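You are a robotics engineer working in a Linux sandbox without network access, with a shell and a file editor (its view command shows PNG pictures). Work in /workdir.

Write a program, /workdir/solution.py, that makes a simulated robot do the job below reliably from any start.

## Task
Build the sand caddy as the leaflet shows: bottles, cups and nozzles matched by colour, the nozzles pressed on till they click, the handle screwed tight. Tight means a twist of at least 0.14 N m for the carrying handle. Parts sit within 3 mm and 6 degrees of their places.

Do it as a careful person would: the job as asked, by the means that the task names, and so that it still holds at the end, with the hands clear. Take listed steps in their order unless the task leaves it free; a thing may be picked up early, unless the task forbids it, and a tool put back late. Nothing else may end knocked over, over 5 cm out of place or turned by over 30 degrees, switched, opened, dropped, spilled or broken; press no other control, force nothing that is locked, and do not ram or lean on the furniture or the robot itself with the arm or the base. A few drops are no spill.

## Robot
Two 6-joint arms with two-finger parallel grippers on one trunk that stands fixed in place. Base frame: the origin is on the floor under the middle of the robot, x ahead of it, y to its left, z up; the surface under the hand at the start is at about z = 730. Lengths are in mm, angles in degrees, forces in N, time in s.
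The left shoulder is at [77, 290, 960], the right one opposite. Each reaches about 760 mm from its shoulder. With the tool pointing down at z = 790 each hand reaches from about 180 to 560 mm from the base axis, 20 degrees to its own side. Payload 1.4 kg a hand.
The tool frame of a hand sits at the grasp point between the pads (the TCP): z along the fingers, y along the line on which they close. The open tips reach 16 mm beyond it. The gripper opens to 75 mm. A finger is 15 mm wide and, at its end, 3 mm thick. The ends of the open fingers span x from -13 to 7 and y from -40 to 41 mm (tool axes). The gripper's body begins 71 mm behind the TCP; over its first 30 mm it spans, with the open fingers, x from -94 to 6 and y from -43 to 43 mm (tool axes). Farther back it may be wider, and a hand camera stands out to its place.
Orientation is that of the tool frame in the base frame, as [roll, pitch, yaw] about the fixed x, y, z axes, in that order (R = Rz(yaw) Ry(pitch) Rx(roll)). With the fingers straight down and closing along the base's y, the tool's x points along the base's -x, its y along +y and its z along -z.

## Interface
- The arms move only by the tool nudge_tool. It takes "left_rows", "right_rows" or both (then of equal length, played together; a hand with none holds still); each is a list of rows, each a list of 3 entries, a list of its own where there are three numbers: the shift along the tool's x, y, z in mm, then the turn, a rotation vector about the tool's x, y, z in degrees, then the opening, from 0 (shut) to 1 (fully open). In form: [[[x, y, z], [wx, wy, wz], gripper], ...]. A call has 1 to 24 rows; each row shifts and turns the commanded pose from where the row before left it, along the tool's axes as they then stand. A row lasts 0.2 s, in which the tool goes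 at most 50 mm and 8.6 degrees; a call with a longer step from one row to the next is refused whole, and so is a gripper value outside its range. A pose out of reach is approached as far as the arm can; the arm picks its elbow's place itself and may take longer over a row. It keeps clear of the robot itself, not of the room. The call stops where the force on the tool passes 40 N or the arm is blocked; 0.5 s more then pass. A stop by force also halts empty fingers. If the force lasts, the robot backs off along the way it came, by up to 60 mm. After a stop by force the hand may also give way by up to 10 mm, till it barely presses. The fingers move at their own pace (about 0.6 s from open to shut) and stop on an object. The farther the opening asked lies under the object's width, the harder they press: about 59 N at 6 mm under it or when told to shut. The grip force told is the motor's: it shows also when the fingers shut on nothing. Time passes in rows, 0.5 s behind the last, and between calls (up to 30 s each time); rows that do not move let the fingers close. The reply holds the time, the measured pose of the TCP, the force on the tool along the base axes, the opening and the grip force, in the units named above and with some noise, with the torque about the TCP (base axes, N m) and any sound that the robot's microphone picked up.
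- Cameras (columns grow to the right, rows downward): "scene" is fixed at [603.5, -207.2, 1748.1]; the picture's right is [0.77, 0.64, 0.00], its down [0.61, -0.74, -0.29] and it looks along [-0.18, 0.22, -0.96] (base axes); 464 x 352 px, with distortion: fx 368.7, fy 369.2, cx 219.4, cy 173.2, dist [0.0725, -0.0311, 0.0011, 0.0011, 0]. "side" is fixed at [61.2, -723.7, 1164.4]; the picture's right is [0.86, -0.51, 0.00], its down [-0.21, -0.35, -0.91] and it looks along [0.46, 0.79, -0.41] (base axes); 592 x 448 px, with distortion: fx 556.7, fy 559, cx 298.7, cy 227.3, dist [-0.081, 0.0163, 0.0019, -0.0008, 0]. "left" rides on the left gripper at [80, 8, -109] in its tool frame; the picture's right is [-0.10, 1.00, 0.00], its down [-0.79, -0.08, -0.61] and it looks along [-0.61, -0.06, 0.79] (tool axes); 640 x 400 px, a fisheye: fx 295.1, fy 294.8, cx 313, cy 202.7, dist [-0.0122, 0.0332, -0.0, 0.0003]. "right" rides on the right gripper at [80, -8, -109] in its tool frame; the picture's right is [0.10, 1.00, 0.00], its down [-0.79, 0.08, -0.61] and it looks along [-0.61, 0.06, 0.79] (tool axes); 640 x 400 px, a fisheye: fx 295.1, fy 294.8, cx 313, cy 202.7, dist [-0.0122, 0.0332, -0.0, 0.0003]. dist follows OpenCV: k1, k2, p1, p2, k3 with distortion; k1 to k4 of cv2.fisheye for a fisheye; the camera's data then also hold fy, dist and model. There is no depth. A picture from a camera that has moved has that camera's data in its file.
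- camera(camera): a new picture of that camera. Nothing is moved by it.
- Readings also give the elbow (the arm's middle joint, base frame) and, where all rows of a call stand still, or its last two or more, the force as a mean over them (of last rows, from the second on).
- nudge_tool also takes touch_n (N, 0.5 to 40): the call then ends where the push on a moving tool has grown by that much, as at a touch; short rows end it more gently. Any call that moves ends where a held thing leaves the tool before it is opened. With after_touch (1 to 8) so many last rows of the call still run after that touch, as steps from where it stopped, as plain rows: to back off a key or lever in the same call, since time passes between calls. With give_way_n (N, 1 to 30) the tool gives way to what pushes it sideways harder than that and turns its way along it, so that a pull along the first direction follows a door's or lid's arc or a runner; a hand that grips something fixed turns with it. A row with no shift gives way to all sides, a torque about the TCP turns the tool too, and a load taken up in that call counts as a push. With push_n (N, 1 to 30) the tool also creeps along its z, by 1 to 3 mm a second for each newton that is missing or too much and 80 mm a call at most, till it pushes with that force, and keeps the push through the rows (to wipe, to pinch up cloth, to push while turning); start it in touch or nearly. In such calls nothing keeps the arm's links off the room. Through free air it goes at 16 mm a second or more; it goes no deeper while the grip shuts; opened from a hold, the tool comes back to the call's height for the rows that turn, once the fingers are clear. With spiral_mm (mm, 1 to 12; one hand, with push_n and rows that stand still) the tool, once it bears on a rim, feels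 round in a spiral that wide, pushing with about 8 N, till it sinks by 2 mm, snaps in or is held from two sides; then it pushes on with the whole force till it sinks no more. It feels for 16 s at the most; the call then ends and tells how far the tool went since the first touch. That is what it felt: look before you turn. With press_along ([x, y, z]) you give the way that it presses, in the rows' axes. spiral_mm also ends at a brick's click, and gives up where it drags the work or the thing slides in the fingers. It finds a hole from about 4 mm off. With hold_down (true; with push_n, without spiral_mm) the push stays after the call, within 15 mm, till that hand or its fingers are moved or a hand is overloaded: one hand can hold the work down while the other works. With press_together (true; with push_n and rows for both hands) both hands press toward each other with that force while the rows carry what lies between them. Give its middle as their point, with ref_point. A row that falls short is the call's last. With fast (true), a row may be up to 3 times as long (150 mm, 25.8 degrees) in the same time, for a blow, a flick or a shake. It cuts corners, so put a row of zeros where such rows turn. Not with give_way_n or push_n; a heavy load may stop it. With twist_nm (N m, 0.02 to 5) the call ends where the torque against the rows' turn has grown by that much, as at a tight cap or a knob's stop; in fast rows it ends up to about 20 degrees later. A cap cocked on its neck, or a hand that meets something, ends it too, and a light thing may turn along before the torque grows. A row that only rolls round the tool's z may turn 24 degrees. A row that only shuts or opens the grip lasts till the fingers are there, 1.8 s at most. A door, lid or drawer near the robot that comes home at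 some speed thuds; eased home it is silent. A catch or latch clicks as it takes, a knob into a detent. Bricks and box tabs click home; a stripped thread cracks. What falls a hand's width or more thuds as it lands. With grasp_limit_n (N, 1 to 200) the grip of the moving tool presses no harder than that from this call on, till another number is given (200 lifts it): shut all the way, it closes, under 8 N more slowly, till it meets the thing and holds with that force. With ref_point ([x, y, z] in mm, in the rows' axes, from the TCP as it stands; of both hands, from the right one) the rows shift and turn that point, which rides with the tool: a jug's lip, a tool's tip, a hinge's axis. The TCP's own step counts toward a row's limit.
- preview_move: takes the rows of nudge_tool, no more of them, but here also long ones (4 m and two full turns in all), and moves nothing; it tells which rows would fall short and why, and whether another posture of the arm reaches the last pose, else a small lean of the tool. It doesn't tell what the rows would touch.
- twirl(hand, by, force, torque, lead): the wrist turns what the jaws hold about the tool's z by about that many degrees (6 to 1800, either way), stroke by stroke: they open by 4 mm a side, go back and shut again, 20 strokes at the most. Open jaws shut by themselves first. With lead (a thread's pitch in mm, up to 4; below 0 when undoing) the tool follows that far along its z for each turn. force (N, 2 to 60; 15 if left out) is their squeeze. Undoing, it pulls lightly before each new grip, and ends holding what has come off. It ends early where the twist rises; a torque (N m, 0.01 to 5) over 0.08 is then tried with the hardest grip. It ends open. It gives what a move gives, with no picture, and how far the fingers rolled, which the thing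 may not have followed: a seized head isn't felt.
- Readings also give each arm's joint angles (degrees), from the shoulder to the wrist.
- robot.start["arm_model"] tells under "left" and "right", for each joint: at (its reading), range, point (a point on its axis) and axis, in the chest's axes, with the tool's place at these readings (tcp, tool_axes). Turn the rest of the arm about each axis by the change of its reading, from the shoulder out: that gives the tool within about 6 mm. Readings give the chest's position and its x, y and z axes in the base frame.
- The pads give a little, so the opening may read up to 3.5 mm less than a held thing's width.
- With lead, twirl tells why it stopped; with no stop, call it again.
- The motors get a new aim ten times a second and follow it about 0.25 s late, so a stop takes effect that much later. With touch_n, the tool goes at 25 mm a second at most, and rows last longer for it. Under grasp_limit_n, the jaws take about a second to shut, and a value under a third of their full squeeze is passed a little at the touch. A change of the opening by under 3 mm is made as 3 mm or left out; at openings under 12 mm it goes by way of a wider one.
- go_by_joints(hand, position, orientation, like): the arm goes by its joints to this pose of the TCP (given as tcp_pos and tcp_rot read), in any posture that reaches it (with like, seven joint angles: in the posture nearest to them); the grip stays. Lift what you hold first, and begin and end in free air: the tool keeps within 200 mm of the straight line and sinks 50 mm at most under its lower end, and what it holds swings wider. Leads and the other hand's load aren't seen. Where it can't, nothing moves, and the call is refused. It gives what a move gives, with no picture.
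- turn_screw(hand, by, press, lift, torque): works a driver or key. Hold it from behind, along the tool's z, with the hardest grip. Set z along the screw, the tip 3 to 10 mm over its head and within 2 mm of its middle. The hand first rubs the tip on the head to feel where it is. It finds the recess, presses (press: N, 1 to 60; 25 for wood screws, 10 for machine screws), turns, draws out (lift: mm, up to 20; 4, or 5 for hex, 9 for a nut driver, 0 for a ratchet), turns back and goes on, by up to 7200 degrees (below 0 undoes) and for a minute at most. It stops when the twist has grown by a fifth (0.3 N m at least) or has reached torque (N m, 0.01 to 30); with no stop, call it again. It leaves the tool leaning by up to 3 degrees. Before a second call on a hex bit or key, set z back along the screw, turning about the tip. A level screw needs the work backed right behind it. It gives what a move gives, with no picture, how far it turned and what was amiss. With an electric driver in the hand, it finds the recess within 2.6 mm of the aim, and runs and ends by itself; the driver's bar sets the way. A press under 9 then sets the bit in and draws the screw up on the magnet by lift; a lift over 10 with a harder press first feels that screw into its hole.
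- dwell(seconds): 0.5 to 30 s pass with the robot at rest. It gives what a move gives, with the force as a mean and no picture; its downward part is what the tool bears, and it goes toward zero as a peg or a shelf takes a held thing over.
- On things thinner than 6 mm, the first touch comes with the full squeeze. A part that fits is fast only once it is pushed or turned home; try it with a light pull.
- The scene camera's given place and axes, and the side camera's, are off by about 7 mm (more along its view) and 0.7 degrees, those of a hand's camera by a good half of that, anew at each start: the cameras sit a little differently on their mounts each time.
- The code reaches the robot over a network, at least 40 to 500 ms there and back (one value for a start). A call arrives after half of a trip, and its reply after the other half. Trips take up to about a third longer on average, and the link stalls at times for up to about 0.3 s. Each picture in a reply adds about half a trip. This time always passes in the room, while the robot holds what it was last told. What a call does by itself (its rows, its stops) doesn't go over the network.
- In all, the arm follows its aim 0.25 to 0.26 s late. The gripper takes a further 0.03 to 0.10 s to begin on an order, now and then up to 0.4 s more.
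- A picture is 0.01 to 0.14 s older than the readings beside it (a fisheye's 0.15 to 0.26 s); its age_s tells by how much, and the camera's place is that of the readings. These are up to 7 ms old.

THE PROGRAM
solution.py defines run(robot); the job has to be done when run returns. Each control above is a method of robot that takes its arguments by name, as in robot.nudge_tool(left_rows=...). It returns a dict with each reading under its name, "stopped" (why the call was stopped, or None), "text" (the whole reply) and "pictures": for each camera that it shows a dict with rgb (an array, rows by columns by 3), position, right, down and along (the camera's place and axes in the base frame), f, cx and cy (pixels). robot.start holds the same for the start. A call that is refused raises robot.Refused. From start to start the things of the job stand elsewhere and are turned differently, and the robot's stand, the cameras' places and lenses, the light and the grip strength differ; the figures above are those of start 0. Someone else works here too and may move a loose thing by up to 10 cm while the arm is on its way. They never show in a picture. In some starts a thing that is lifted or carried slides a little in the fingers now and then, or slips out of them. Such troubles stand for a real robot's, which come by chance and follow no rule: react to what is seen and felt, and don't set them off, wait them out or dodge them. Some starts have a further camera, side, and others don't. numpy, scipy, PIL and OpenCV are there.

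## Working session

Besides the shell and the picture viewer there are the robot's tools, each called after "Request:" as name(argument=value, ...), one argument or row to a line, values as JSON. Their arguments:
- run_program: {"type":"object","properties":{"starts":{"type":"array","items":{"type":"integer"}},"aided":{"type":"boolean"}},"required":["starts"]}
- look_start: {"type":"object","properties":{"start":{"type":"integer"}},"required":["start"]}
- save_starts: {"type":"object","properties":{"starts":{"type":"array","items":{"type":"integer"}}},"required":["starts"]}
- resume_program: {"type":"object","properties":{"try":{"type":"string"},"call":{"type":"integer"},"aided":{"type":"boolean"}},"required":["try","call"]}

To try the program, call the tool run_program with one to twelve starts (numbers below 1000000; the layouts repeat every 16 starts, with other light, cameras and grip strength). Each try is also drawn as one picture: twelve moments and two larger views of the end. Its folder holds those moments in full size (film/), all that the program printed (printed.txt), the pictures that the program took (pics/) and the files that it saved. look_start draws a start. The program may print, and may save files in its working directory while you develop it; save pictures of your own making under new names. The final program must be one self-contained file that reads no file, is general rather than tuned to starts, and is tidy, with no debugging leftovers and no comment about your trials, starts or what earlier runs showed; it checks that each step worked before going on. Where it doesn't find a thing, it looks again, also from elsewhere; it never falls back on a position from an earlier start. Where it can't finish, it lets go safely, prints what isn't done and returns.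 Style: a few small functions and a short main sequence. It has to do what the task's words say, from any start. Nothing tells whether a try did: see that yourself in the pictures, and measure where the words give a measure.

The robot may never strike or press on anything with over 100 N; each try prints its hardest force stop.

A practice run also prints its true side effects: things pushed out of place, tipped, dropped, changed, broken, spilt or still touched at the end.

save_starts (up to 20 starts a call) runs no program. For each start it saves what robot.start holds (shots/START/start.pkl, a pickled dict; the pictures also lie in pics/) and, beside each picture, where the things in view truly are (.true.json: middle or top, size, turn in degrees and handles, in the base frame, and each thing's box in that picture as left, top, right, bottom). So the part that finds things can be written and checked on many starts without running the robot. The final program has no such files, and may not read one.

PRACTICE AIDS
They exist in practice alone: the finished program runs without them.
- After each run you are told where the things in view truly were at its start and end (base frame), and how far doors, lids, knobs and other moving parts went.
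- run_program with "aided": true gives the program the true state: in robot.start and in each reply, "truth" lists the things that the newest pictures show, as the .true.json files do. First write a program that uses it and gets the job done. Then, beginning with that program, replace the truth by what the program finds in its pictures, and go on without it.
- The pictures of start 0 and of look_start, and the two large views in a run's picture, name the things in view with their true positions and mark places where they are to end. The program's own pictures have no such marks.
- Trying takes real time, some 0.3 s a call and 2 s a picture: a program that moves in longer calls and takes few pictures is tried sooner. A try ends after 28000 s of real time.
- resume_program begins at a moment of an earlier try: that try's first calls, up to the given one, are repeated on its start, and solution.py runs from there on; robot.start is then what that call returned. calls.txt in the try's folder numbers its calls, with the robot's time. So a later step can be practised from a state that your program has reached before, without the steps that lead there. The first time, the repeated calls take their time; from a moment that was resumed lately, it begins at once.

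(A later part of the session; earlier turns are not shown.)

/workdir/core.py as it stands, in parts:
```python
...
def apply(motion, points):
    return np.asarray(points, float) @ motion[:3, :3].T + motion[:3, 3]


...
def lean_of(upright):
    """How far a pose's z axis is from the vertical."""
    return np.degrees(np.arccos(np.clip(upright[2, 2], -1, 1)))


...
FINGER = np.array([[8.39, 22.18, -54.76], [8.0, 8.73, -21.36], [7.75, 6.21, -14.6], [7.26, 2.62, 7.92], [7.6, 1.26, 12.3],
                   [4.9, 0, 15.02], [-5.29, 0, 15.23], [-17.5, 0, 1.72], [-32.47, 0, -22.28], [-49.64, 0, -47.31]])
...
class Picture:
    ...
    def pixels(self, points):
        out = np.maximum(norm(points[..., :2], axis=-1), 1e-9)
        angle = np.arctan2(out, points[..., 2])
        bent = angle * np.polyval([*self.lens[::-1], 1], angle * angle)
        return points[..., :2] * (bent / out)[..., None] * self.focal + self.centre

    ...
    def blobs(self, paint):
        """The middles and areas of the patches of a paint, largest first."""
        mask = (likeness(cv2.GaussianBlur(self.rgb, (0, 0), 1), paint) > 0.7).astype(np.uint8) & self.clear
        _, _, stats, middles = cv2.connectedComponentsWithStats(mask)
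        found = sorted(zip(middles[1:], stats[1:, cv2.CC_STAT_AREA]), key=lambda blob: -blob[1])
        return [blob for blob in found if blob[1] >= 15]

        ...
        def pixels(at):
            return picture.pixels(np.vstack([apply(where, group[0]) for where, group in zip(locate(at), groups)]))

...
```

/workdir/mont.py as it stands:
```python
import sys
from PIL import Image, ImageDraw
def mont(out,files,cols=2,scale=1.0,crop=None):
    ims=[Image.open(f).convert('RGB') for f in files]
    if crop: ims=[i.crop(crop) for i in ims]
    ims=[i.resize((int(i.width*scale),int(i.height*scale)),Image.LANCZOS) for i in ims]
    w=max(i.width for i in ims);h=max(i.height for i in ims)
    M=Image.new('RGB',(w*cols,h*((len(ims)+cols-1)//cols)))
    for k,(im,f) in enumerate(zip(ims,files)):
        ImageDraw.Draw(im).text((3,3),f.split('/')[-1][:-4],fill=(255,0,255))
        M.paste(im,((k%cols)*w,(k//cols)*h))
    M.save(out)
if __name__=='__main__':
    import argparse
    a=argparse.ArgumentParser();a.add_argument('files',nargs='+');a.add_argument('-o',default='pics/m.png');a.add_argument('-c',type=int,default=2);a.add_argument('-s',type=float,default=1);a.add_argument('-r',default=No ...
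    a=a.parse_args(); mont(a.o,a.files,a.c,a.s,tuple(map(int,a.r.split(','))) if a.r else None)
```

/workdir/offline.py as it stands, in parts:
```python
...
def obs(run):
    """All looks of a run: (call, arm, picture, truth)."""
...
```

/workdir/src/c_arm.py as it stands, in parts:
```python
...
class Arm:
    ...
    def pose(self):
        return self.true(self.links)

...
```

View /workdir/pics/m.png

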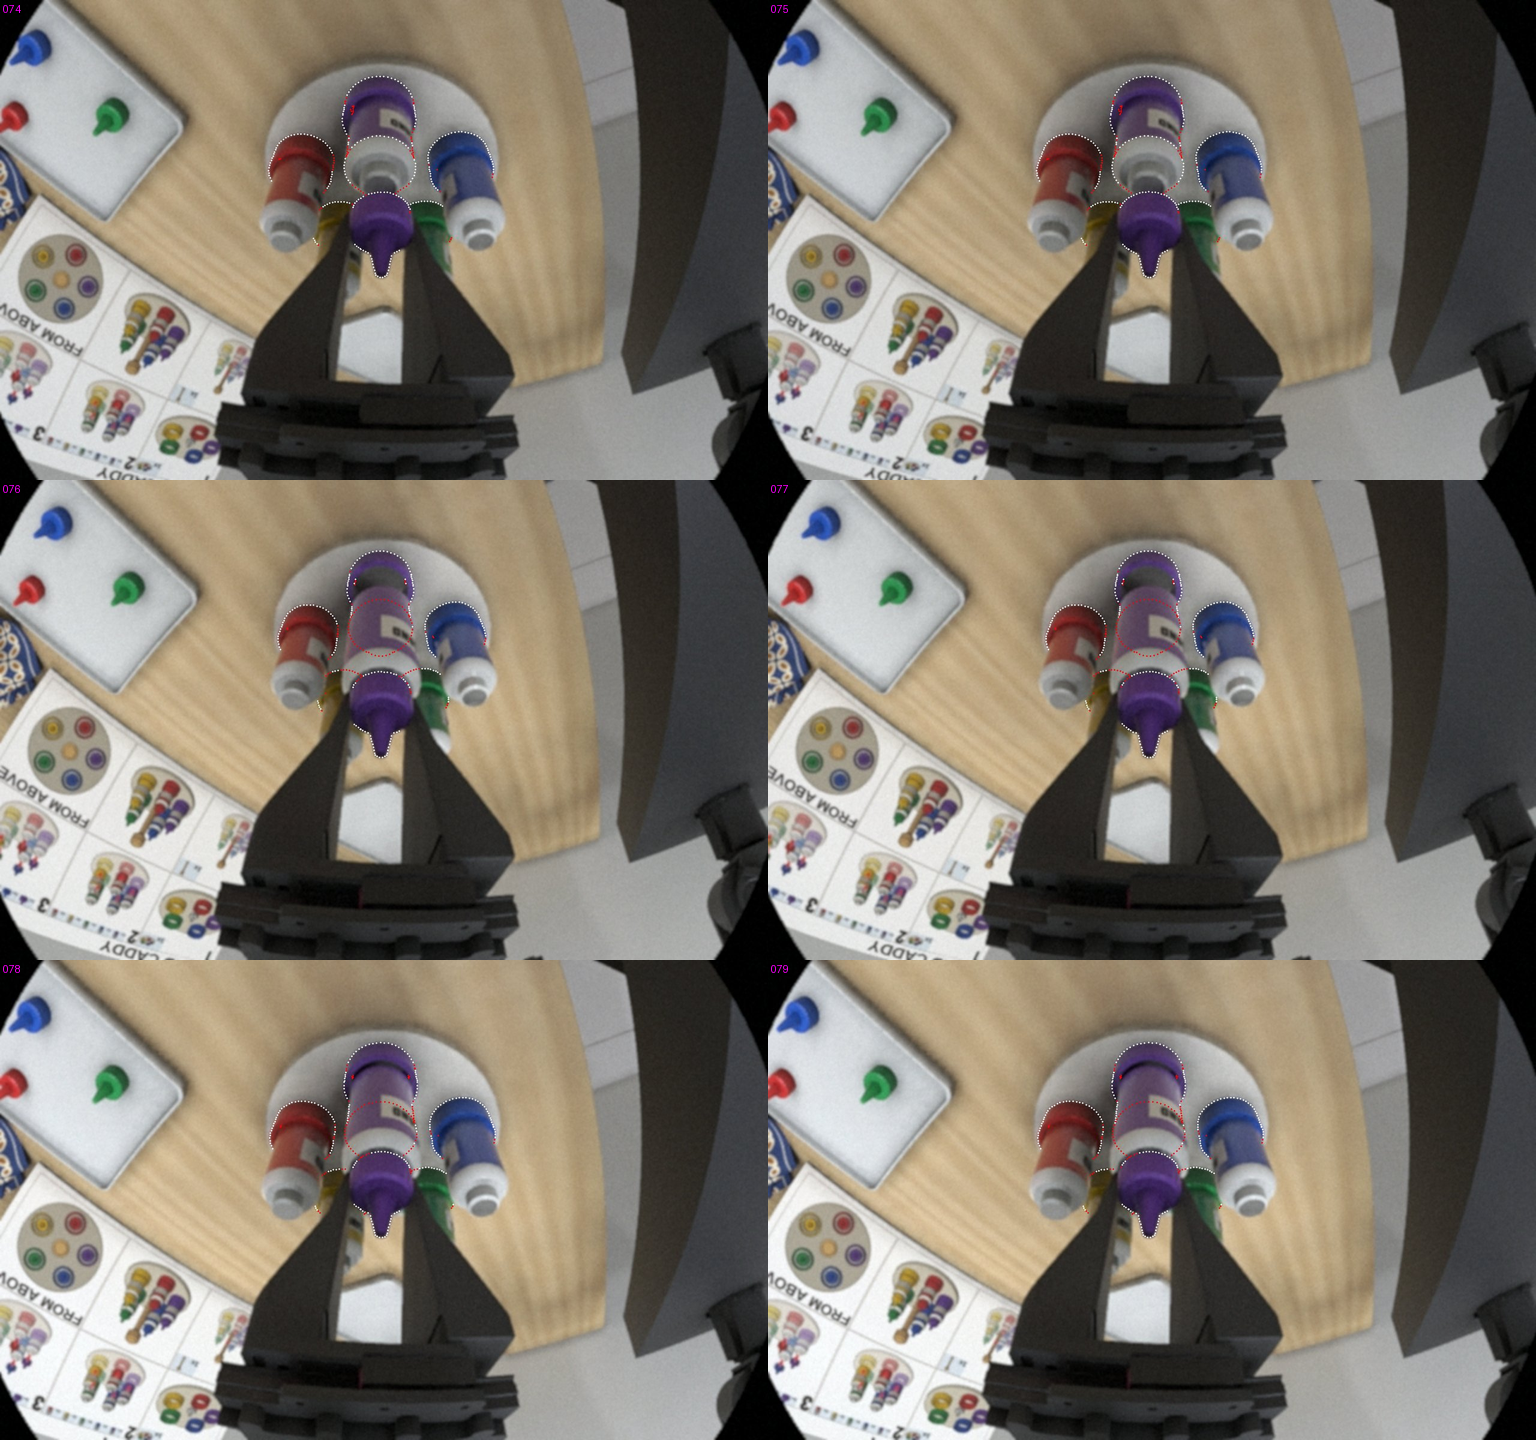

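```bash
cd /workdir && for r in runs/021_start2 runs/021_start3 runs/025_start[45689]; do echo == $r; grep -v 'head pan' $r/dev.txt | grep -B2 -A1 'heard: snap' | cut -c1-150 | grep -v glide; done | head -150
```

```text
== runs/021_start2
   push [ -0.  -0. -16.] call 238 now at [-1.   -1.76  3.84] F [-1.  -1.9  8.1] T [ 0.03 -0.01  0.01] open 24.0
   push [ -0.  -0. -21.] call 239 now at [-1.89 -1.67  0.56] F [-0.5 -0.3 13.3] T [-0.03  0.04  0.03] open 24.0
   !! 240 nudge_tool None ['heard: snap']
--
   push [ -0.  -0. -16.] call 271 now at [-0.38 -1.45  4.58] F [-1.6 -2.3  6.3] T [ 0.05 -0.01 -0.03] open 23.7
   push [ -0.  -0. -21.] call 272 now at [-0.82 -1.64  1.61] F [ 0.3 -1.1 12.7] T [-0.01  0.01  0.01] open 23.7
   !! 273 nudge_tool None ['heard: snap']
--
   push [ -0.  -0. -16.] call 303 now at [-1.82 -1.89  3.53] F [0.3 0.1 9.1] T [0.01 0.01 0.  ] open 23.7
   push [ -0.  -0. -21.] call 304 now at [-2.27 -1.95  0.94] F [-0.3  0.9 13.2] T [0.   0.06 0.03] open 23.7
   !! 305 nudge_tool None ['heard: snap']
--
   push [ -0.  -0. -16.] call 343 now at [-2.43 -1.59  4.21] F [ 0.2 -0.5  6.4] T [-0.01  0.05  0.05] open 23.4
   push [ -0.  -0. -21.] call 344 now at [-3.69 -3.01  0.91] F [-0.3  1.8 12.5] T [-0.05  0.05  0.02] open 23.4
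   !! 345 nudge_tool None ['heard: snap']
--
   push [ -0.  -0. -16.] call 374 now at [-0.04 -0.72  4.22] F [-0.3 -1.1  8.7] T [-0.03 -0.01  0.  ] open 23.7
   push [ -0.  -0. -21.] call 375 now at [-0.31 -0.68  1.93] F [-0.3 -0.2 13.6] T [ 0.    0.02 -0.01] open 23.7
   !! 376 nudge_tool None ['heard: snap']
== runs/021_start3
   push [ -0.  -0. -16.] call 302 now at [-0.39 -0.89  4.23] F [ 1.3  0.9 10.1] T [-0.01  0.02  0.01] open 23.4
   push [ -0.  -0. -21.] call 303 now at [-0.82 -1.41  1.99] F [ 0.7  0.  14.3] T [0.03 0.03 0.05] open 23.4
   !! 304 nudge_tool None ['heard: snap']
--
   push [ -0.  -0. -10.] call 359 now at [-1.29  0.76  5.06] F [0.4 0.5 6.5] T [0.01 0.   0.01] open 23.8
   push [ -0.  -0. -16.] call 360 now at [-1.61  0.35  3.17] F [ 0.7  2.  11.2] T [-0.01 -0.01 -0.04] open 23.8
   !! 361 nudge_tool None ['heard: snap']
--
   push [ -0.  -0. -16.] call 403 now at [-1.25 -0.52  3.41] F [2.3 1.7 9.2] T [ 0.06  0.01 -0.01] open 23.8
   push [ -0.  -0. -21.] call 404 now at [-1.7  -0.98  1.39] F [-1.  -1.  14.8] T [ 0.06 -0.05 -0.01] open 23.8
   !! 405 nudge_tool None ['heard: snap']
--
   push [ -0.  -0. -10.] call 431 now at [-1.31 -1.89  6.47] F [ 0.  -0.3  2.8] T [ 0.04  0.02 -0.03] open 23.8
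   push [ -0.  -0. -16.] call 432 now at [-1.47 -2.15  4.33] F [0.8 1.4 7.5] T [-0.01  0.   -0.01] open 23.8
   !! 433 nudge_tool None ['heard: snap']
--
   push [ -0.  -0. -16.] call 460 now at [-0.63 -1.11  4.51] F [ 0.8 -0.9  8.6] T [0.   0.   0.02] open 23.8
   push [ -0.  -0. -21.] call 461 now at [-0.83 -1.47  2.66] F [-0.2 -0.2 13.2] T [0.03 0.03 0.02] open 23.8
   !! 462 nudge_tool None ['heard: snap']
== runs/025_start4
   push [ -0.  -0. -10.] call 242 now at [-0.06 -0.71  5.36] F [0.7 0.9 6.2] T [0.   0.   0.02] open 23.8
   push [ -0.  -0. -16.] call 243 now at [-0.55 -1.39  3.61] F [0.2 0.8 9.6] T [0.01 0.01 0.02] open 23.8
   !! 244 nudge_tool None ['heard: snap']
--
   push [ -0.  -0. -16.] call 272 now at [-0.68 -2.2   4.16] F [-0.1 -1.1  8.2] T [0.05 0.   0.  ] open 23.6
   push [ -0.  -0. -21.] call 273 now at [-1.31 -2.87  1.45] F [-0.8 -0.2 14.4] T [-0.02 -0.03 -0.03] open 23.6
   !! 274 nudge_tool None ['heard: snap']
--
   push [ -0.  -0. -16.] call 301 now at [-0.04 -0.92  4.42] F [ 0.  -0.1  7.6] T [ 0.02 -0.05  0.02] open 23.8
   push [ -0.  -0. -21.] call 302 now at [-0.57 -1.4   2.34] F [-0.2  1.1 13.2] T [-0.01 -0.06  0.01] open 23.8
   !! 303 nudge_tool None ['heard: snap']
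--
   push [ -0.  -0. -16.] call 333 now at [-2.24 -2.6   5.07] F [1.  0.2 7.3] T [-0.01 -0.04  0.  ] open 23.7
   push [ -0.  -0. -21.] call 334 now at [-2.07 -4.07  1.86] F [ 0.9 -0.1 13.2] T [ 0.02 -0.07  0.01] open 23.7
   !! 335 nudge_tool None ['heard: snap']
--
   push [ -0.  -0. -16.] call 359 now at [-0.68 -4.26  4.69] F [-0.1 -0.3  7.9] T [ 0.01 -0.01  0.03] open 23.8
   push [ -0.  -0. -21.] call 360 now at [-0.91 -5.72  1.92] F [ 0.1  0.4 12.7] T [ 0.05 -0.06  0.02] open 23.8
   !! 361 nudge_tool None ['heard: snap']
== runs/025_start5
   push [ -0.  -0. -16.] call 231 now at [0.04 0.42 3.89] F [-0.4 -0.1  8.6] T [-0.02 -0.01 -0.01] open 23.6
   push [ -0.  -0. -21.] call 232 now at [-0.07  0.25  1.29] F [-0.3  1.  13.6] T [-0.02  0.01  0.01] open 23.6
   !! 233 nudge_tool None ['heard: snap']
--
   push [ -0.  -0. -16.] call 258 now at [0.22 0.24 4.18] F [0.3 0.8 7.2] T [-0.03 -0.02 -0.01] open 23.8
   push [ -0.  -0. -21.] call 259 now at [-0.27 -0.3   1.38] F [ 0.1 -0.1 13.6] T [-0.01 -0.01 -0.02] open 23.8
   !! 260 nudge_tool None ['heard: snap']
--
   push [ -0.  -0. -16.] call 289 now at [-1.15 -0.83  4.45] F [0.  0.6 8.6] T [-0.03 -0.03  0.04] open 23.6
   push [ -0.  -0. -21.] call 290 now at [-1.44 -1.08  1.65] F [ 0.3  0.4 12.9] T [ 0.02 -0.01  0.  ] open 23.6
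   !! 291 nudge_tool None ['heard: snap']
--
   push [ -0.  -0. -16.] call 317 now at [-1.28 -1.78  4.54] F [1.7 0.6 6.9] T [-0.05  0.01  0.  ] open 23.6
   push [ -0.  -0. -21.] call 318 now at [-2.52 -2.76  2.15] F [ 1.5  1.1 11.5] T [-0.02  0.03  0.02] open 23.6
   !! 319 nudge_tool None ['heard: snap']
--
   push [ -0.  -0. -16.] call 348 now at [-0.01 -0.78  4.41] F [-0.5 -0.6  7.6] T [-0.01 -0.01  0.03] open 23.6
   push [ -0.  -0. -21.] call 349 now at [-0.46 -1.23  2.5 ] F [ 0.5  0.1 11.5] T [-0.04 -0.02  0.  ] open 23.6
   !! 350 nudge_tool None ['heard: snap']
== runs/025_start6
== runs/025_start8
   push [ -0.  -0. -16.] call 264 now at [-0.32 -0.9   3.48] F [-0.6 -0.3  7.8] T [0.   0.02 0.01] open 23.4
   push [ -0.  -0. -21.] call 265 now at [-0.86 -1.17  1.71] F [ 0.2  0.6 14.3] T [-0.04  0.06  0.  ] open 23.4
   !! 266 nudge_tool None ['heard: snap']
--
   push [ -0.  -0. -16.] call 295 now at [-0.67 -1.72  4.28] F [1.  0.4 8.1] T [ 0.02  0.02 -0.01] open 23.8
   push [ -0.  -0. -21.] call 296 now at [-1.06 -2.04  1.79] F [ 0.5 -0.6 13. ] T [-0.01  0.04  0.02] open 23.8
   !! 297 nudge_tool None ['heard: snap']
--
   push [ -0.  -0. -16.] call 324 now at [ 0.27 -0.87  3.32] F [0.4 1.7 8.6] T [ 0.01  0.03 -0.04] open 23.4
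   push [ -0.  -0. -21.] call 325 now at [-0.24 -1.26  1.04] F [-0.3  0.1 14.1] T [-0.02  0.02  0.02] open 23.4
   !! 326 nudge_tool None ['heard: snap']
--
   push [ -0.  -0. -16.] call 351 now at [-0.91 -1.    3.77] F [0.6 0.2 8.7] T [-0.02  0.08  0.05] open 23.4
   push [ -0.  -0. -21.] call 352 now at [-2.58 -2.17  0.09] F [-0.7 -1.5 13. ] T [0.   0.06 0.  ] open 23.4
   !! 353 nudge_tool None ['heard: snap']
--
   push [ -0.  -0. -16.] call 396 now at [-1.    0.23  4.35] F [-0.2  0.1  7.8] T [-0.01  0.04 -0.01] open 23.4
   push [ -0.  -0. -21.] call 397 now at [-1.22 -0.06  1.8 ] F [ 0.2 -0.8 13.6] T [-0.02  0.07  0.01] open 23.4
   !! 398 nudge_tool None ['heard: snap']
== runs/025_start9
   push [ -0.  -0. -16.] call 223 now at [-0.2  -1.53  4.97] F [0.  1.4 7.2] T [-0.01  0.01  0.02] open 23.7
   push [ -0.  -0. -21.] call 224 now at [-0.22 -1.79  1.75] F [ 0.1  1.2 14.4] T [ 0.03 -0.04  0.01] open 23.7
   !! 225 nudge_tool None ['heard: snap']
--
   push [ -0.  -0. -16.] call 253 now at [ 0.07 -0.44  3.85] F [1.1 1.8 8.2] T [-0.01  0.    0.02] open 23.7
   push [ -0.  -0. -21.] call 254 now at [-0.11 -0.77  1.23] F [ 0.5  1.1 15.4] T [ 0.05 -0.05  0.03] open 23.7
   !! 255 nudge_tool None ['heard: snap']
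--
   push [ -0.  -0. -16.] call 285 now at [-1.08 -0.96  4.54] F [0.3 0.3 8.7] T [0.02 0.03 0.02] open 23.3
   push [ -0.  -0. -21.] call 286 now at [-1.23 -1.24  1.83] F [ 0.4  0.6 14.8] T [ 0.   -0.05  0.  ] open 23.3
   !! 287 nudge_tool None ['heard: snap']
--
   push [ -0.  -0. -16.] call 314 now at [-0.16 -0.9   4.05] F [ 0.  -0.7 10.1] T [0.   0.   0.05] open 23.3
   push [ -0.  -0. -21.] call 315 now at [-1.35 -2.44  1.59] F [-0.5  1.  13.9] T [ 0.02 -0.02  0.04] open 23.3
   !! 316 nudge_tool None ['heard: snap']
--
   push [ -0.  -0. -16.] call 341 now at [-0.66 -0.58  4.63] F [0.5 0.6 7.5] T [ 0.04 -0.01  0.  ] open 23.7
   push [ -0.  -0. -21.] call 342 now at [-0.91 -0.94  2.45] F [ 0.1  0.1 14. ] T [ 0.03 -0.03  0.03] open 23.7
   !! 343 nudge_tool None ['heard: snap']
```

```bash
cd /workdir && grep -n 'push\|LOWER\|PRINT' runs/025_start11/dev.txt | sed -n '/purple nozzle call 260/,$p' | grep -v '\-2.5\]\|-5\.\]' | cut -c1-170
```

```text
290:LOWER purple nozzle call 260 aim [0.  0.  8.8] at [-3.48 -0.16  4.18] sunk 4.29 lean 1.0 F [-0.4 -1.2  2.2]
291:   push [ -0.  -0. -10.] call 260 now at [-2.02 -2.84  4.18] F [-0.4 -1.2  2.2] T [-0.05  0.   -0.01] open 23.7
292:   push [ -0.  -0. -16.] call 261 now at [-2.5  -3.51  2.69] F [-0.1 -0.7  9. ] T [-0.05  0.02 -0.01] open 23.7
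293:   push [ -0.  -0. -21.] call 262 now at [-2.42 -3.43  1.71] F [ 0.   0.7 15.9] T [-0.07  0.06 -0.03] open 23.7
294:   push [ -0.  -0. -26.] call 263 now at [-2.79 -3.91  1.31] F [ 1.2 -0.1 20.5] T [-0.12  0.08 -0.03] open 23.7
295:   push [ -0.  -0. -30.] call 264 now at [-2.91 -4.07  0.23] F [-0.5 -0.2 23.6] T [-0.13  0.07  0.  ] open 23.7
296:   push [ -0.  -0. -34.] call 265 now at [-4.35 -5.92 -1.76] F [-0.6  0.4 27.8] T [-0.14  0.1  -0.04] open 23.7
298:PRINT Trying again: the purple nozzle doesn't click
313:LOWER purple nozzle call 279 aim [0.  5.  8.8] at [ 1.28  3.9  16.06] sunk -9.64 lean 0.9 F [ 1.1 -1.9 15.9]
329:LOWER purple nozzle call 292 aim [0.  5.  8.8] at [-2.06  3.24  2.64] sunk 6.24 lean 0.5 F [ 0.  -0.1 -0.5]
345:LOWER purple nozzle call 305 aim [-0.   5.   8.8] at [-1.    3.76  1.6 ] sunk 7.21 lean 0.7 F [ 0.3  0.1 -0.1]
347:PRINT Trying again: the purple nozzle doesn't go in
362:LOWER purple nozzle call 318 aim [-0.   5.   8.8] at [-0.94  4.12  7.22] sunk 1.60 lean 0.5 F [ 1.5 -0.1 -0.1]
371:LOWER purple nozzle call 325 aim [0.  0.  8.8] at [-2.31 -0.68  2.81] sunk 5.48 lean 0.4 F [0.8 0.8 3.4]
372:   push [ -0.  -0. -10.] call 325 now at [-0.88 -2.24  2.81] F [0.8 0.8 3.4] T [-0.04  0.04  0.01] open 23.7
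373:   push [ -0.  -0. -16.] call 326 now at [-0.67 -2.03  1.  ] F [-0.4 -0.9  6.7] T [-0.02  0.04 -0.02] open 23.7
374:   push [ -0.  -0. -21.] call 327 now at [-0.36 -2.1  -0.09] F [-0.2 -0.9 15. ] T [-0.05  0.06  0.01] open 23.7
375:   push [ -0.  -0. -26.] call 328 now at [-0.34 -2.09 -0.95] F [-0.4 -0.5 19.8] T [-0.04  0.08 -0.03] open 23.7
376:   push [ -0.  -0. -30.] call 329 now at [-0.51 -2.32 -1.82] F [-1.  -1.5 25.2] T [-0.06  0.09 -0.02] open 23.7
377:   push [ -0.  -0. -34.] call 330 now at [-2.2  -4.52 -5.85] F [-0.7 -0.5 27. ] T [-0.07  0.14  0.  ] open 23.7
379:PRINT Trying again: the purple nozzle doesn't click
394:LOWER purple nozzle call 344 aim [-0.   5.   8.8] at [-0.28  2.83  1.01] sunk 7.34 lean 0.7 F [ 1.7 -1.8  3. ]
410:LOWER purple nozzle call 357 aim [-0.   5.   8.8] at [-1.05  3.51  6.35] sunk 2.40 lean 0.5 F [ 1.6 -0.7  0.3]
419:LOWER purple nozzle call 364 aim [0.  0.  8.8] at [-3.   -0.02  3.34] sunk 5.03 lean 0.4 F [-0.6 -0.2  2.9]
420:   push [ -0.  -0. -10.] call 364 now at [-1.82 -2.38  3.34] F [-0.6 -0.2  2.9] T [-0.02  0.02  0.  ] open 23.7
421:   push [ -0.  -0. -16.] call 365 now at [-1.39 -2.27  1.84] F [-0.9  0.   5.9] T [-0.02  0.06  0.02] open 23.7
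422:   push [ -0.  -0. -21.] call 366 now at [-1.6  -2.62  0.74] F [-0.1  0.9 14.8] T [-0.05  0.11  0.01] open 23.7
423:   push [ -0.  -0. -26.] call 367 now at [-1.33 -2.74 -0.13] F [ 1.  -0.1 20.3] T [-0.05  0.13  0.  ] open 23.7
424:   push [ -0.  -0. -30.] call 368 now at [-2.52 -4.28 -1.89] F [-0.3 -0.9 24.8] T [-0.04  0.15 -0.02] open 23.7
425:   push [ -0.  -0. -34.] call 369 now at [-3.29 -5.31 -4.03] F [-0.3  0.4 28.1] T [-0.12  0.14 -0.01] open 23.7
427:PRINT Trying again: the purple nozzle doesn't click
433:PRINT Stopped: the purple nozzle could not be put on. Not put on: purple nozzle, blue nozzle, green nozzle, yellow nozzle, red nozzle, handle
```

```bash
cd /workdir && python3 - <<'E'
from offline import *
for run in ['025_start11','025_start9','025_start8','025_start5','025_start4']:
  print(run)
  for n,A,p,T in obs(run):
    L=A.load
    if L and L.kind=='nozzle':
        tips=apply(inv(L.place),FINGER+[0,A.opening/2,0])
        print(n,L.name,'tcp in nozzle',inv(L.place)[:3,3],'lowest tip',tips[tips[:,2].argmin()],'tilt',round(180-lean_of(A.pose),1),'sq',A.squeeze,A.opening)
E
```

```text
025_start11
219 purple nozzle tcp in nozzle [ 0.34 -0.03 18.88] lowest tip [-1.27 11.84  3.18] tilt 12.0 sq 51.8 23.7
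221 purple nozzle tcp in nozzle [ 1.34 -0.55 17.44] lowest tip [-0.21 11.48  1.85] tilt 12.8 sq 52.0 23.7
244 purple nozzle tcp in nozzle [ 2.19 -0.43 16.66] lowest tip [ 0.43 11.68  1.17] tilt 11.6 sq 51.9 23.7
246 purple nozzle tcp in nozzle [ 2.62 -0.34 16.31] lowest tip [ 0.79 11.68  0.75] tilt 11.7 sq 51.9 23.7
270 purple nozzle tcp in nozzle [ 6.36  0.01 12.41] lowest tip [ 4.44 12.   -3.17] tilt 11.2 sq 51.7 23.7
272 purple nozzle tcp in nozzle [ 2.97 -0.31 15.97] lowest tip [ 0.97 11.59  0.34] tilt 11.3 sq 51.7 23.7
283 purple nozzle tcp in nozzle [ 2.84 -0.3  16.08] lowest tip [ 0.84 11.64  0.48] tilt 10.3 sq 52.0 23.7
285 purple nozzle tcp in nozzle [ 2.68 -0.35 16.3 ] lowest tip [ 0.8  11.55  0.66] tilt 11.0 sq 51.4 23.7
296 purple nozzle tcp in nozzle [ 2.82 -0.3  16.16] lowest tip [ 0.9  11.64  0.54] tilt 11.0 sq 51.7 23.7
298 purple nozzle tcp in nozzle [ 2.8  -0.32 16.2 ] lowest tip [ 0.91 11.59  0.56] tilt 10.8 sq 51.7 23.7
309 purple nozzle tcp in nozzle [ 2.93 -0.31 16.05] lowest tip [ 0.97 11.57  0.4 ] tilt 10.9 sq 51.7 23.7
311 purple nozzle tcp in nozzle [ 2.83 -0.32 16.18] lowest tip [ 0.92 11.55  0.51] tilt 11.4 sq 51.0 23.7
335 purple nozzle tcp in nozzle [ 4.43 -0.15 14.48] lowest tip [ 2.51 11.75 -1.17] tilt 11.4 sq 51.8 23.7
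337 purple nozzle tcp in nozzle [ 3.55 -0.23 15.47] lowest tip [ 1.5  11.61 -0.2 ] tilt 11.0 sq 51.6 23.7
348 purple nozzle tcp in nozzle [ 3.25 -0.28 15.8 ] lowest tip [ 1.27 11.56  0.11] tilt 10.9 sq 51.5 23.7
350 purple nozzle tcp in nozzle [ 3.03 -0.28 16.04] lowest tip [ 1.12 11.58  0.36] tilt 11.1 sq 51.9 23.7
025_start9
211 purple nozzle tcp in nozzle [-2.25  0.07 18.01] lowest tip [-3.98 11.86  2.26] tilt 11.9 sq 59.8 23.7
213 purple nozzle tcp in nozzle [-2.22 -0.08 18.17] lowest tip [-3.94 11.73  2.44] tilt 11.6 sq 58.9 23.7
239 blue nozzle tcp in nozzle [-1.21 -0.06 18.34] lowest tip [-2.96 11.84  2.68] tilt 11.3 sq 58.8 23.7
241 blue nozzle tcp in nozzle [-1.67 -0.06 18.44] lowest tip [-3.53 11.78  2.74] tilt 11.4 sq 58.6 23.7
270 green nozzle tcp in nozzle [ 0.12 -0.02 19.9 ] lowest tip [-1.58 11.85  4.2 ] tilt 11.8 sq 58.9 23.7
272 green nozzle tcp in nozzle [ 0.06 -0.19 19.83] lowest tip [-1.69 11.79  4.23] tilt 11.8 sq 58.6 23.7
301 yellow nozzle tcp in nozzle [-0.77  0.02 18.78] lowest tip [ 2.45 11.65  3.3 ] tilt 29.6 sq 59.0 23.3
303 yellow nozzle tcp in nozzle [-0.56 -0.14 18.29] lowest tip [ 2.67 11.53  2.84] tilt 29.4 sq 59.1 23.3
330 red nozzle tcp in nozzle [-0.01 -0.05 18.35] lowest tip [-1.68 11.84  2.68] tilt 12.0 sq 58.9 23.7
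332 red nozzle tcp in nozzle [ 0.15 -0.11 17.72] lowest tip [-1.49 11.7   1.97] tilt 11.7 sq 59.1 23.7
025_start8
252 purple nozzle tcp in nozzle [-0.71  0.07 18.19] lowest tip [-2.39 11.71  2.43] tilt 11.8 sq 52.8 23.4
254 purple nozzle tcp in nozzle [-0.12 -0.13 18.  ] lowest tip [-1.85 11.51  2.24] tilt 11.8 sq 52.9 23.4
279 blue nozzle tcp in nozzle [-1.59 -0.03 18.11] lowest tip [-3.31 11.9   2.42] tilt 11.6 sq 52.9 23.8
281 blue nozzle tcp in nozzle [-1.76 -0.14 17.63] lowest tip [-3.94 11.74  1.96] tilt 10.8 sq 53.2 23.8
310 green nozzle tcp in nozzle [-1.52  0.   18.05] lowest tip [-3.25 11.7   2.35] tilt 11.7 sq 52.7 23.4
312 green nozzle tcp in nozzle [-2.22 -0.2  18.18] lowest tip [-4.05 11.55  2.52] tilt 11.3 sq 52.6 23.4
339 yellow nozzle tcp in nozzle [-1.53  0.02 18.89] lowest tip [ 1.68 11.7   3.4 ] tilt 29.7 sq 53.3 23.4
341 yellow nozzle tcp in nozzle [-0.7  -0.36 17.94] lowest tip [ 2.51 11.51  2.6 ] tilt 29.5 sq 52.9 23.4
369 red nozzle tcp in nozzle [-0.94  0.04 18.24] lowest tip [-2.62 11.71  2.5 ] tilt 11.9 sq 52.8 23.4
371 red nozzle tcp in nozzle [-0.42 -0.22 18.71] lowest tip [-2.03 11.38  2.91] tilt 12.5 sq 52.9 23.4
025_start5
209 purple nozzle tcp in nozzle [-1.69  0.06 18.52] lowest tip [-3.47 11.81  2.79] tilt 11.8 sq 49.9 23.6
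211 purple nozzle tcp in nozzle [-1.45 -0.27 17.34] lowest tip [-3.25 11.76  1.82] tilt 11.4 sq 50.4 23.6
246 blue nozzle tcp in nozzle [-2.4  -0.1  18.21] lowest tip [-4.15 11.89  2.58] tilt 11.4 sq 50.4 23.8
248 blue nozzle tcp in nozzle [-2.43 -0.15 17.92] lowest tip [-4.12 11.85  2.28] tilt 11.7 sq 49.7 23.8
273 green nozzle tcp in nozzle [-2.05  0.03 17.45] lowest tip [-3.84 11.8   1.73] tilt 11.4 sq 50.1 23.6
275 green nozzle tcp in nozzle [-1.86 -0.12 17.58] lowest tip [-3.63 11.71  1.9 ] tilt 11.6 sq 50.2 23.6
304 yellow nozzle tcp in nozzle [-1.2  -0.07 18.84] lowest tip [ 2.   11.79  3.41] tilt 29.4 sq 50.1 23.6
306 yellow nozzle tcp in nozzle [-1.12 -0.25 18.03] lowest tip [ 2.08 11.65  2.63] tilt 29.4 sq 49.8 23.6
332 red nozzle tcp in nozzle [-2.2  -0.02 19.16] lowest tip [-3.98 11.8   3.47] tilt 11.4 sq 50.2 23.6
334 red nozzle tcp in nozzle [-2.04 -0.06 18.36] lowest tip [-3.7  11.72  2.63] tilt 11.4 sq 50.1 23.6
025_start4
229 purple nozzle tcp in nozzle [ 0.59  0.   17.98] lowest tip [ 0.63 11.9   2.18] tilt 18.3 sq 51.6 23.8
231 purple nozzle tcp in nozzle [-0.34 -0.04 17.62] lowest tip [-0.27 11.83  1.8 ] tilt 18.0 sq 51.4 23.8
258 blue nozzle tcp in nozzle [ 0.12  0.05 18.58] lowest tip [ 0.1  11.86  2.75] tilt 17.8 sq 51.7 23.7
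260 blue nozzle tcp in nozzle [ 0.06  0.06 18.76] lowest tip [ 0.07 11.77  2.86] tilt 17.7 sq 52.1 23.7
288 green nozzle tcp in nozzle [-0.98 -0.01 19.14] lowest tip [-2.73 11.9   3.44] tilt 11.6 sq 52.0 23.8
290 green nozzle tcp in nozzle [-1.1  -0.12 18.98] lowest tip [-2.84 11.86  3.34] tilt 12.3 sq 52.0 23.8
317 yellow nozzle tcp in nozzle [-1.27 -0.03 17.73] lowest tip [ 1.95 11.85  2.28] tilt 29.8 sq 52.2 23.7
319 yellow nozzle tcp in nozzle [-1.76 -0.07 17.36] lowest tip [ 1.44 11.82  1.92] tilt 29.2 sq 52.0 23.7
349 red nozzle tcp in nozzle [ 0.09 -0.04 17.11] lowest tip [ 3.41 11.9   1.7 ] tilt 30.1 sq 52.0 23.8
351 red nozzle tcp in nozzle [ 0.14  0.03 16.93] lowest tip [ 3.54 11.81  1.41] tilt 30.3 sq 52.3 23.8
```

```bash
cd /workdir && sed -n '/SAVED before_handle/,$p' runs/025_start4/dev.txt | cut -c1-240; echo; for s in 7 10; do echo == $s; sed -n '/call 6[0-9] /,$p' runs/025_start$s/dev.txt | grep 'blue\|glide\|PRINT' | cut -c1-170 | tail -32; done
```

```text
SAVED before_handle call 365 t 473.6
   glide call 367 t 478.6 to [ 532.97 -289.13  921.26] miss [ 0.99 -1.54 -4.12] dq [-0.14  1.5  -1.94  1.05  0.11 -0.03] lead [-0.28 -0.7   1.29 -0.55  0.42  0.49] trim [ 0. -0.  0. -0.  0. -0.]
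   fit 99 call 368 handle:0.42/147 moved [ 0.98 -1.38  0.1 ] pass [0.06 0.09 0.05] 0.1s
   fit 100 call 368 handle:0.73/139 moved [ 1.84 -0.67 -3.69] pass [-0.04  0.   -0.14] 0.1s
   fit 101 call 368 handle:0.25/146 moved [-3.46 -1.23  0.01] pass [-0.  0.  0.] 0.1s
   fit 102 call 368 handle:0.23/125 moved [-6.98  1.38 -0.66] pass [-0.02 -0.   -0.02] 0.1s
   glide call 369 t 481.3 to [ 521.84 -291.67  875.31] miss [ -7.2    0.42 -12.79] dq [0.12 0.86 1.14 0.15 0.25 0.24] lead [-0.43 -1.66 -0.49 -0.65 -0.11 -0.02] trim [ 0. -0.  0. -0.  0. -0.]
   glide call 370 t 482.6 to [ 521.84 -291.67  875.31] miss [4.83 0.06 2.81] dq [ 0.01  0.24 -0.95 -0.23  0.05  0.16] lead [-0.44 -1.16  0.33 -0.4  -0.29 -0.31] trim [ 0. -0.  0. -0.  0. -0.]
   glide call 371 t 483.6 to [ 521.84 -291.67  875.31] miss [1.1  0.04 1.72] dq [ 0.01 -0.39  0.37 -0.52  0.06  0.16] lead [-0.44 -0.67  0.2   0.38 -0.36 -0.52] trim [ 0.   -0.    0.   -0.    0.   -0.08]
   glide call 373 t 486.2 to [ 522.91 -291.75  902.1 ] miss [-2.92  0.03 -5.58] dq [-0.    0.54  0.18  0.4  -0.03 -0.02] lead [-0.41 -1.2  -0.82  0.3  -0.2  -0.22] trim [-0.   -0.    0.    0.19 -0.02 -0.12]
   glide call 375 t 490.9 to [ 316.91   57.07 1002.79] miss [ 0.26  0.72 -3.04] dq [ 0.03  1.13 -1.3   0.89 -0.06 -0.19] lead [ 0.39 -0.32  1.87 -1.37 -0.38 -0.16] trim [-0. -0.  0.  0. -0. -0.]
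   fit 103 call 376 handle:0.29/139 foot:0.83/96 moved [ 1.52  0.    0.1  -0.19 -0.24 -1.92  1.53 -0.45] pass [-0.07  0.26 -0.04] 0.2s
   fit 104 call 376 handle:0.68/136 foot:0.84/116 moved [ 6.5  -0.11 -1.19  0.05 -6.96 -1.9   1.52 -0.45] pass [-0.07  0.26 -0.04] 0.2s
   glide call 377 t 493.6 to [319.45  56.91 925.11] miss [-2.19 -1.53 -7.03] dq [ 0.04  0.98 -0.11  0.57 -0.2  -0.26] lead [ 0.15 -0.17  0.35 -1.07  0.39  0.31] trim [-0. -0.  0.  0. -0. -0.]
   fit 105 call 378 handle:0.71/136 foot:0.80/217 moved [-0.15 -0.08  0.01  0.13  0.33  1.02  0.17  0.11] pass [-0.05 -0.1  -0.08] 0.2s
   fit 106 call 378 handle:0.73/136 foot:0.81/222 moved [ 0.63 -0.15 -1.65  0.29  0.43  1.04  0.17  0.11] pass [-0.05 -0.1  -0.08] 0.2s
   glide call 379 t 495.7 to [314.02  59.85 918.13] miss [-0.17 -2.24 -5.14] dq [-0.1   0.55  0.21  0.13  0.14 -0.04] lead [ 0.43 -1.31  0.43 -0.63  0.31  0.47] trim [-0. -0.  0.  0. -0. -0.]
   glide call 380 t 496.7 to [314.02  59.85 917.13] miss [ 0.45 -0.63 -3.02] dq [-0.04  0.44 -0.08  0.05  0.14 -0.04] lead [ 0.47 -1.42  0.52 -0.62  0.01  0.51] trim [-0. -0.  0.  0. -0. -0.]
   glide call 381 t 497.8 to [314.02  59.85 917.13] miss [ 0.15 -0.2  -2.82] dq [ 0.02  0.49 -0.2   0.12  0.14 -0.01] lead [ 0.44 -1.71  0.74 -0.74 -0.25  0.51] trim [-0.   -0.22  0.04  0.   -0.07  0.02]
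   glide call 382 t 498.9 to [314.02  59.85 917.13] miss [ 0.08 -0.21 -2.69] dq [ 0.03  0.34  0.02 -0.06  0.14  0.  ] lead [ 0.38 -1.79  0.73 -0.65 -0.47  0.51] trim [-0.   -0.45  0.14 -0.06 -0.14  0.02]
   glide call 383 t 499.9 to [314.02  59.85 917.13] miss [-0.34  1.05  1.17] dq [ 0.03 -0.28  0.22 -0.3  -0.24 -0.  ] lead [ 0.32 -1.36  0.47 -0.27 -0.27  0.51] trim [-0.01 -0.61  0.14 -0.06 -0.21  0.02]
   glide call 384 t 501.4 to [314.02  59.85 912.13] miss [-1.28  0.26  1.5 ] dq [ 0.03 -0.27  0.13  0.07 -0.24  0.3 ] lead [ 0.27 -0.65  0.5  -0.45  0.15  0.21] trim [-0.03 -0.57  0.03  0.09 -0.2   0.02]
   push [-0.  -0.  -2.5] call 384 now at [-5.83  3.81 14.49] F [ 0.9  1.7 -0.2] T [-0.04  0.01  0.01] open 32.9
   push [-0. -0. -5.] call 384 now at [-5.83  3.81 14.49] F [ 0.9  1.7 -0.2] T [-0.04  0.01  0.01] open 32.9
LOWER handle call 385 aim [-0.  5. 14.] at [-10.01   7.35   5.07] sunk 8.88 lean 1.8 F [-1.  -1.8  0.3]
   glide call 386 t 504.1 to [309.63  56.43 919.03] miss [-1.15 -0.92 -0.58] dq [ 0.04 -0.05  0.23  0.14  0.    0.01] lead [ 0.18  0.19 -0.85  0.43  0.05  0.16] trim [-0.02 -0.47  0.02  0.07 -0.16  0.01]
PRINT Trying again: the right hand finds no pose that it can reach
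PRINT Trying again: the right hand finds no pose that it can reach
PRINT Trying again: the right hand finds no pose that it can reach
PRINT Trying again: the right hand finds no pose that it can reach
PRINT Trying again: the right hand finds no pose that it can reach
   glide call 387 t 506.6 to [300.   329.89 970.  ] miss [3.8  0.94 1.14] dq [ 0.03  0.45 -0.64 -0.25  0.32  0.32] lead [-0.52 -0.22  0.16  0.01 -0.43 -0.4 ] trim [ 0. -0. -0. -0.  0. -0.]
PRINT Stopped: the handle could not be put on. Not put on: handle

== 7
   glide call 60 t 74.2 to [461.57 308.33 955.  ] miss [-1.13 -0.64  3.2 ] dq [ 0.11 -0.8   0.5  -0.17  0.1   0.07] lead [ 0.31  0.87  0.14 -0.32  0.29  0.39] trim [0. 0.
   fit 16 call 61 blue bottle:0.00/60 moved [-1.99  9.72 -0.27] pass [-0.   -0.02 -0.01] 0.1s
   glide call 62 t 77.5 to [252.04 321.28 955.  ] miss [-0.34  1.11 -1.03] dq [-0.14 -0.13  0.32 -0.33  0.22 -0.09] lead [-0.28 -0.67  0.33  0.63 -0.05 -0.35] trim [0. 0.
   glide call 64 t 80.5 to [446.4  157.17 955.  ] miss [-0.23  1.98 -1.6 ] dq [-0.19 -0.12  0.58 -0.32  0.06 -0.4 ] lead [ 0.61  0.92 -1.23  0.82 -0.26 -0.05] trim [0. 0.
   fit 36 call 65 blue bottle:0.00/34 moved [-10.14  -9.35  -0.06] pass [-0.01  0.02 -0.  ] 0.1s
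   fit 37 call 65 blue bottle:0.17/78 moved [-2.98 10.41 -0.2 ] pass [-0.01 -0.02 -0.01] 0.1s
   glide call 66 t 84.1 to [446.95 451.39 955.  ] miss [-1.72 -1.82 -0.57] dq [ 0.13 -0.97  1.78 -0.91  0.01  0.11] lead [-0.55  1.77 -2.43  1.41  0.13  0.15] trim [0. 0.
   glide call 68 t 87.3 to [266.94 146.67 955.  ] miss [-1.93 -1.94 -0.28] dq [ 0.35 -0.21  0.26 -0.15 -0.3   0.45] lead [ 0.07 -0.59  0.39 -0.29  0.19  0.02] trim [0. 0.
   glide call 70 t 90.2 to [300.   329.78 970.  ] miss [-1.35  2.48 -2.19] dq [-0.6   0.2   0.33 -0.13 -0.05 -0.41] lead [ 0.18  0.55 -0.91 -0.37 -0.3  -0.05] trim [0. 0.
   glide call 71 t 91.3 to [ 300.   -330.22  970.  ] miss [ 0.44 -1.95 -0.06] dq [-0.5   0.3  -0.26  0.16 -0.18 -0.46] lead [ 0.81  0.19 -0.51 -0.59 -0.41  0.83] trim [0.
PRINT Stopped: the blue bottle is nowhere to be seen. Not put on: purple bottle, blue bottle, green bottle, yellow bottle, red bottle, purple nozzle, blue nozzle, green n
== 10
   glide call 61 t 71.8 to [ 300.   -330.03  970.  ] miss [-1.58 -1.97 -0.36] dq [-0.29 -0.62  0.65 -0.4   0.26 -0.19] lead [-0.13  0.84 -0.75 -0.1  -0.72 -0.27] trim [0.
   glide call 62 t 74.0 to [461.57 308.36 955.  ] miss [-0.47 -0.86  1.61] dq [ 0.04 -0.42  0.27 -0.13 -0.17  0.09] lead [ 0.38  0.59  0.37 -0.35  0.29  0.37] trim [0. 0.
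   glide call 64 t 77.2 to [252.03 321.32 955.  ] miss [-1.33  0.93 -0.29] dq [-0.31 -0.18  0.21  0.08  0.03  0.07] lead [-0.11 -0.62  0.44  0.33  0.39  0.08] trim [0. 0.
   glide call 66 t 80.1 to [446.42 157.21 955.  ] miss [-0.39  2.23  0.39] dq [-0.18 -0.31  0.42 -0.08  0.12 -0.38] lead [ 0.6   1.11 -1.07  0.58 -0.3  -0.08] trim [0. 0.
   glide call 68 t 83.4 to [446.95 451.39 955.  ] miss [-0.86  2.92 -0.24] dq [-0.4   0.    0.05 -0.09  0.03 -0.2 ] lead [-0.03  0.8  -0.7   0.59  0.08  0.19] trim [0. 0.
   glide call 70 t 86.7 to [266.98 146.73 955.  ] miss [-1.22 -0.8  -0.8 ] dq [-0.02 -0.45  0.62 -0.57 -0.57 -0.19] lead [ 0.44  0.61 -0.84  0.14  0.37  0.65] trim [0. 0.
   glide call 72 t 89.5 to [300.   329.97 970.  ] miss [-3.42  0.75 -0.7 ] dq [ 0.05 -0.71  0.76 -0.02  0.48  0.27] lead [-0.47  0.82 -0.77 -0.47 -0.5  -0.73] trim [0. 0.
   glide call 73 t 90.7 to [ 300.   -330.03  970.  ] miss [-0.73 -0.45 -1.2 ] dq [-0.29 -0.15  0.41 -0.28 -0.31 -0.22] lead [ 0.36  0.97 -1.1   0.44 -0.35  0.12] trim [0.
PRINT Stopped: the blue bottle is nowhere to be seen. Not put on: purple bottle, blue bottle, green bottle, yellow bottle, red bottle, purple nozzle, blue nozzle, green n
```

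```bash
cd /workdir && python3 - <<'E'
from offline import *
ims=[]
for run in ['025_start7','025_start10']:
  for n,A,p,T in obs(run):
    if n>=60 and A.side=='left':
        t=T['blue sand bottle']; u=p.pixels(apply(inv(A.pose@A.mount),t['centre'])); print(run,n,t['centre'],u,[(m.round(),a) for m,a in p.blobs('blue sand')[:5]])
        im=np.clip(p.rgb,0,255).astype(np.uint8)[...,::-1].copy(); cv2.circle(im,tuple(u.round().astype(int).tolist()),30,(255,0,255),1); cv2.imwrite(f'pics/x_{run}_{n}.png',im)
E
python3 mont.py pics/x_025_start7_6{1,3,9}.png pics/x_025_start10_{63,65,71}.png -c 3 -s 0.9; python3 mont.py runs/025_start4/fit/{099,100,103,104,105,106}.jpg -c 3 -s 0.5 -o pics/m2.png
```

```text
025_start7 61 [278.0, 258.0, 768.0] [ 232.82 -114.43] [(array([ 20., 202.]), np.int32(160)), (array([ 52., 236.]), np.int32(51)), (array([ 99., 240.]), np.int32(47)), (array([103., 221.]), np.int32(33)), (array([ 42., 332.]), np.int32(21))]
025_start7 63 [278.0, 258.0, 768.0] [245.54  94.67] [(array([ 30., 143.]), np.int32(515)), (array([ 47., 251.]), np.int32(113)), (array([ 82., 288.]), np.int32(44))]
025_start7 65 [278.0, 258.0, 768.0] [ 328.41 -135.89] [(array([76., 99.]), np.int32(769)), (array([ 53., 206.]), np.int32(175)), (array([133., 260.]), np.int32(153)), (array([248., 274.]), np.int32(76)), (array([247., 252.]), np.int32(61))]
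025_start7 67 [278.0, 258.0, 768.0] [ 146.81 -134.25] [(array([ 13., 267.]), np.int32(287))]
025_start7 69 [278.0, 258.0, 768.0] [411.4    9.35] [(array([197., 206.]), np.int32(15))]
025_start10 63 [223.0, 341.0, 768.0] [ 331.93 -188.68] [(array([95., 20.]), np.int32(891)), (array([ 46., 199.]), np.int32(439)), (array([ 88., 245.]), np.int32(73)), (array([146., 253.]), np.int32(66)), (array([ 16., 214.]), np.int32(65))]
025_start10 65 [223.0, 341.0, 768.0] [332.05  40.04] [(array([128., 153.]), np.int32(704)), (array([ 73., 251.]), np.int32(293)), (array([  9., 177.]), np.int32(149)), (array([ 43., 261.]), np.int32(54))]
025_start10 67 [223.0, 341.0, 768.0] [ 393.42 -224.17] [(array([200.,  38.]), np.int32(957)), (array([168., 251.]), np.int32(509)), (array([ 73., 181.]), np.int32(228)), (array([308., 272.]), np.int32(91)), (array([140., 275.]), np.int32(77))]
025_start10 69 [223.0, 341.0, 768.0] [ 252.   -191.88] [(array([ 59., 293.]), np.int32(300)), (array([ 13., 192.]), np.int32(51)), (array([ 22., 174.]), np.int32(41)), (array([ 80., 195.]), np.int32(17))]
025_start10 71 [223.0, 341.0, 768.0] [448.11 -91.17] [(array([323., 158.]), np.int32(812)), (array([ 57., 318.]), np.int32(79))]
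```

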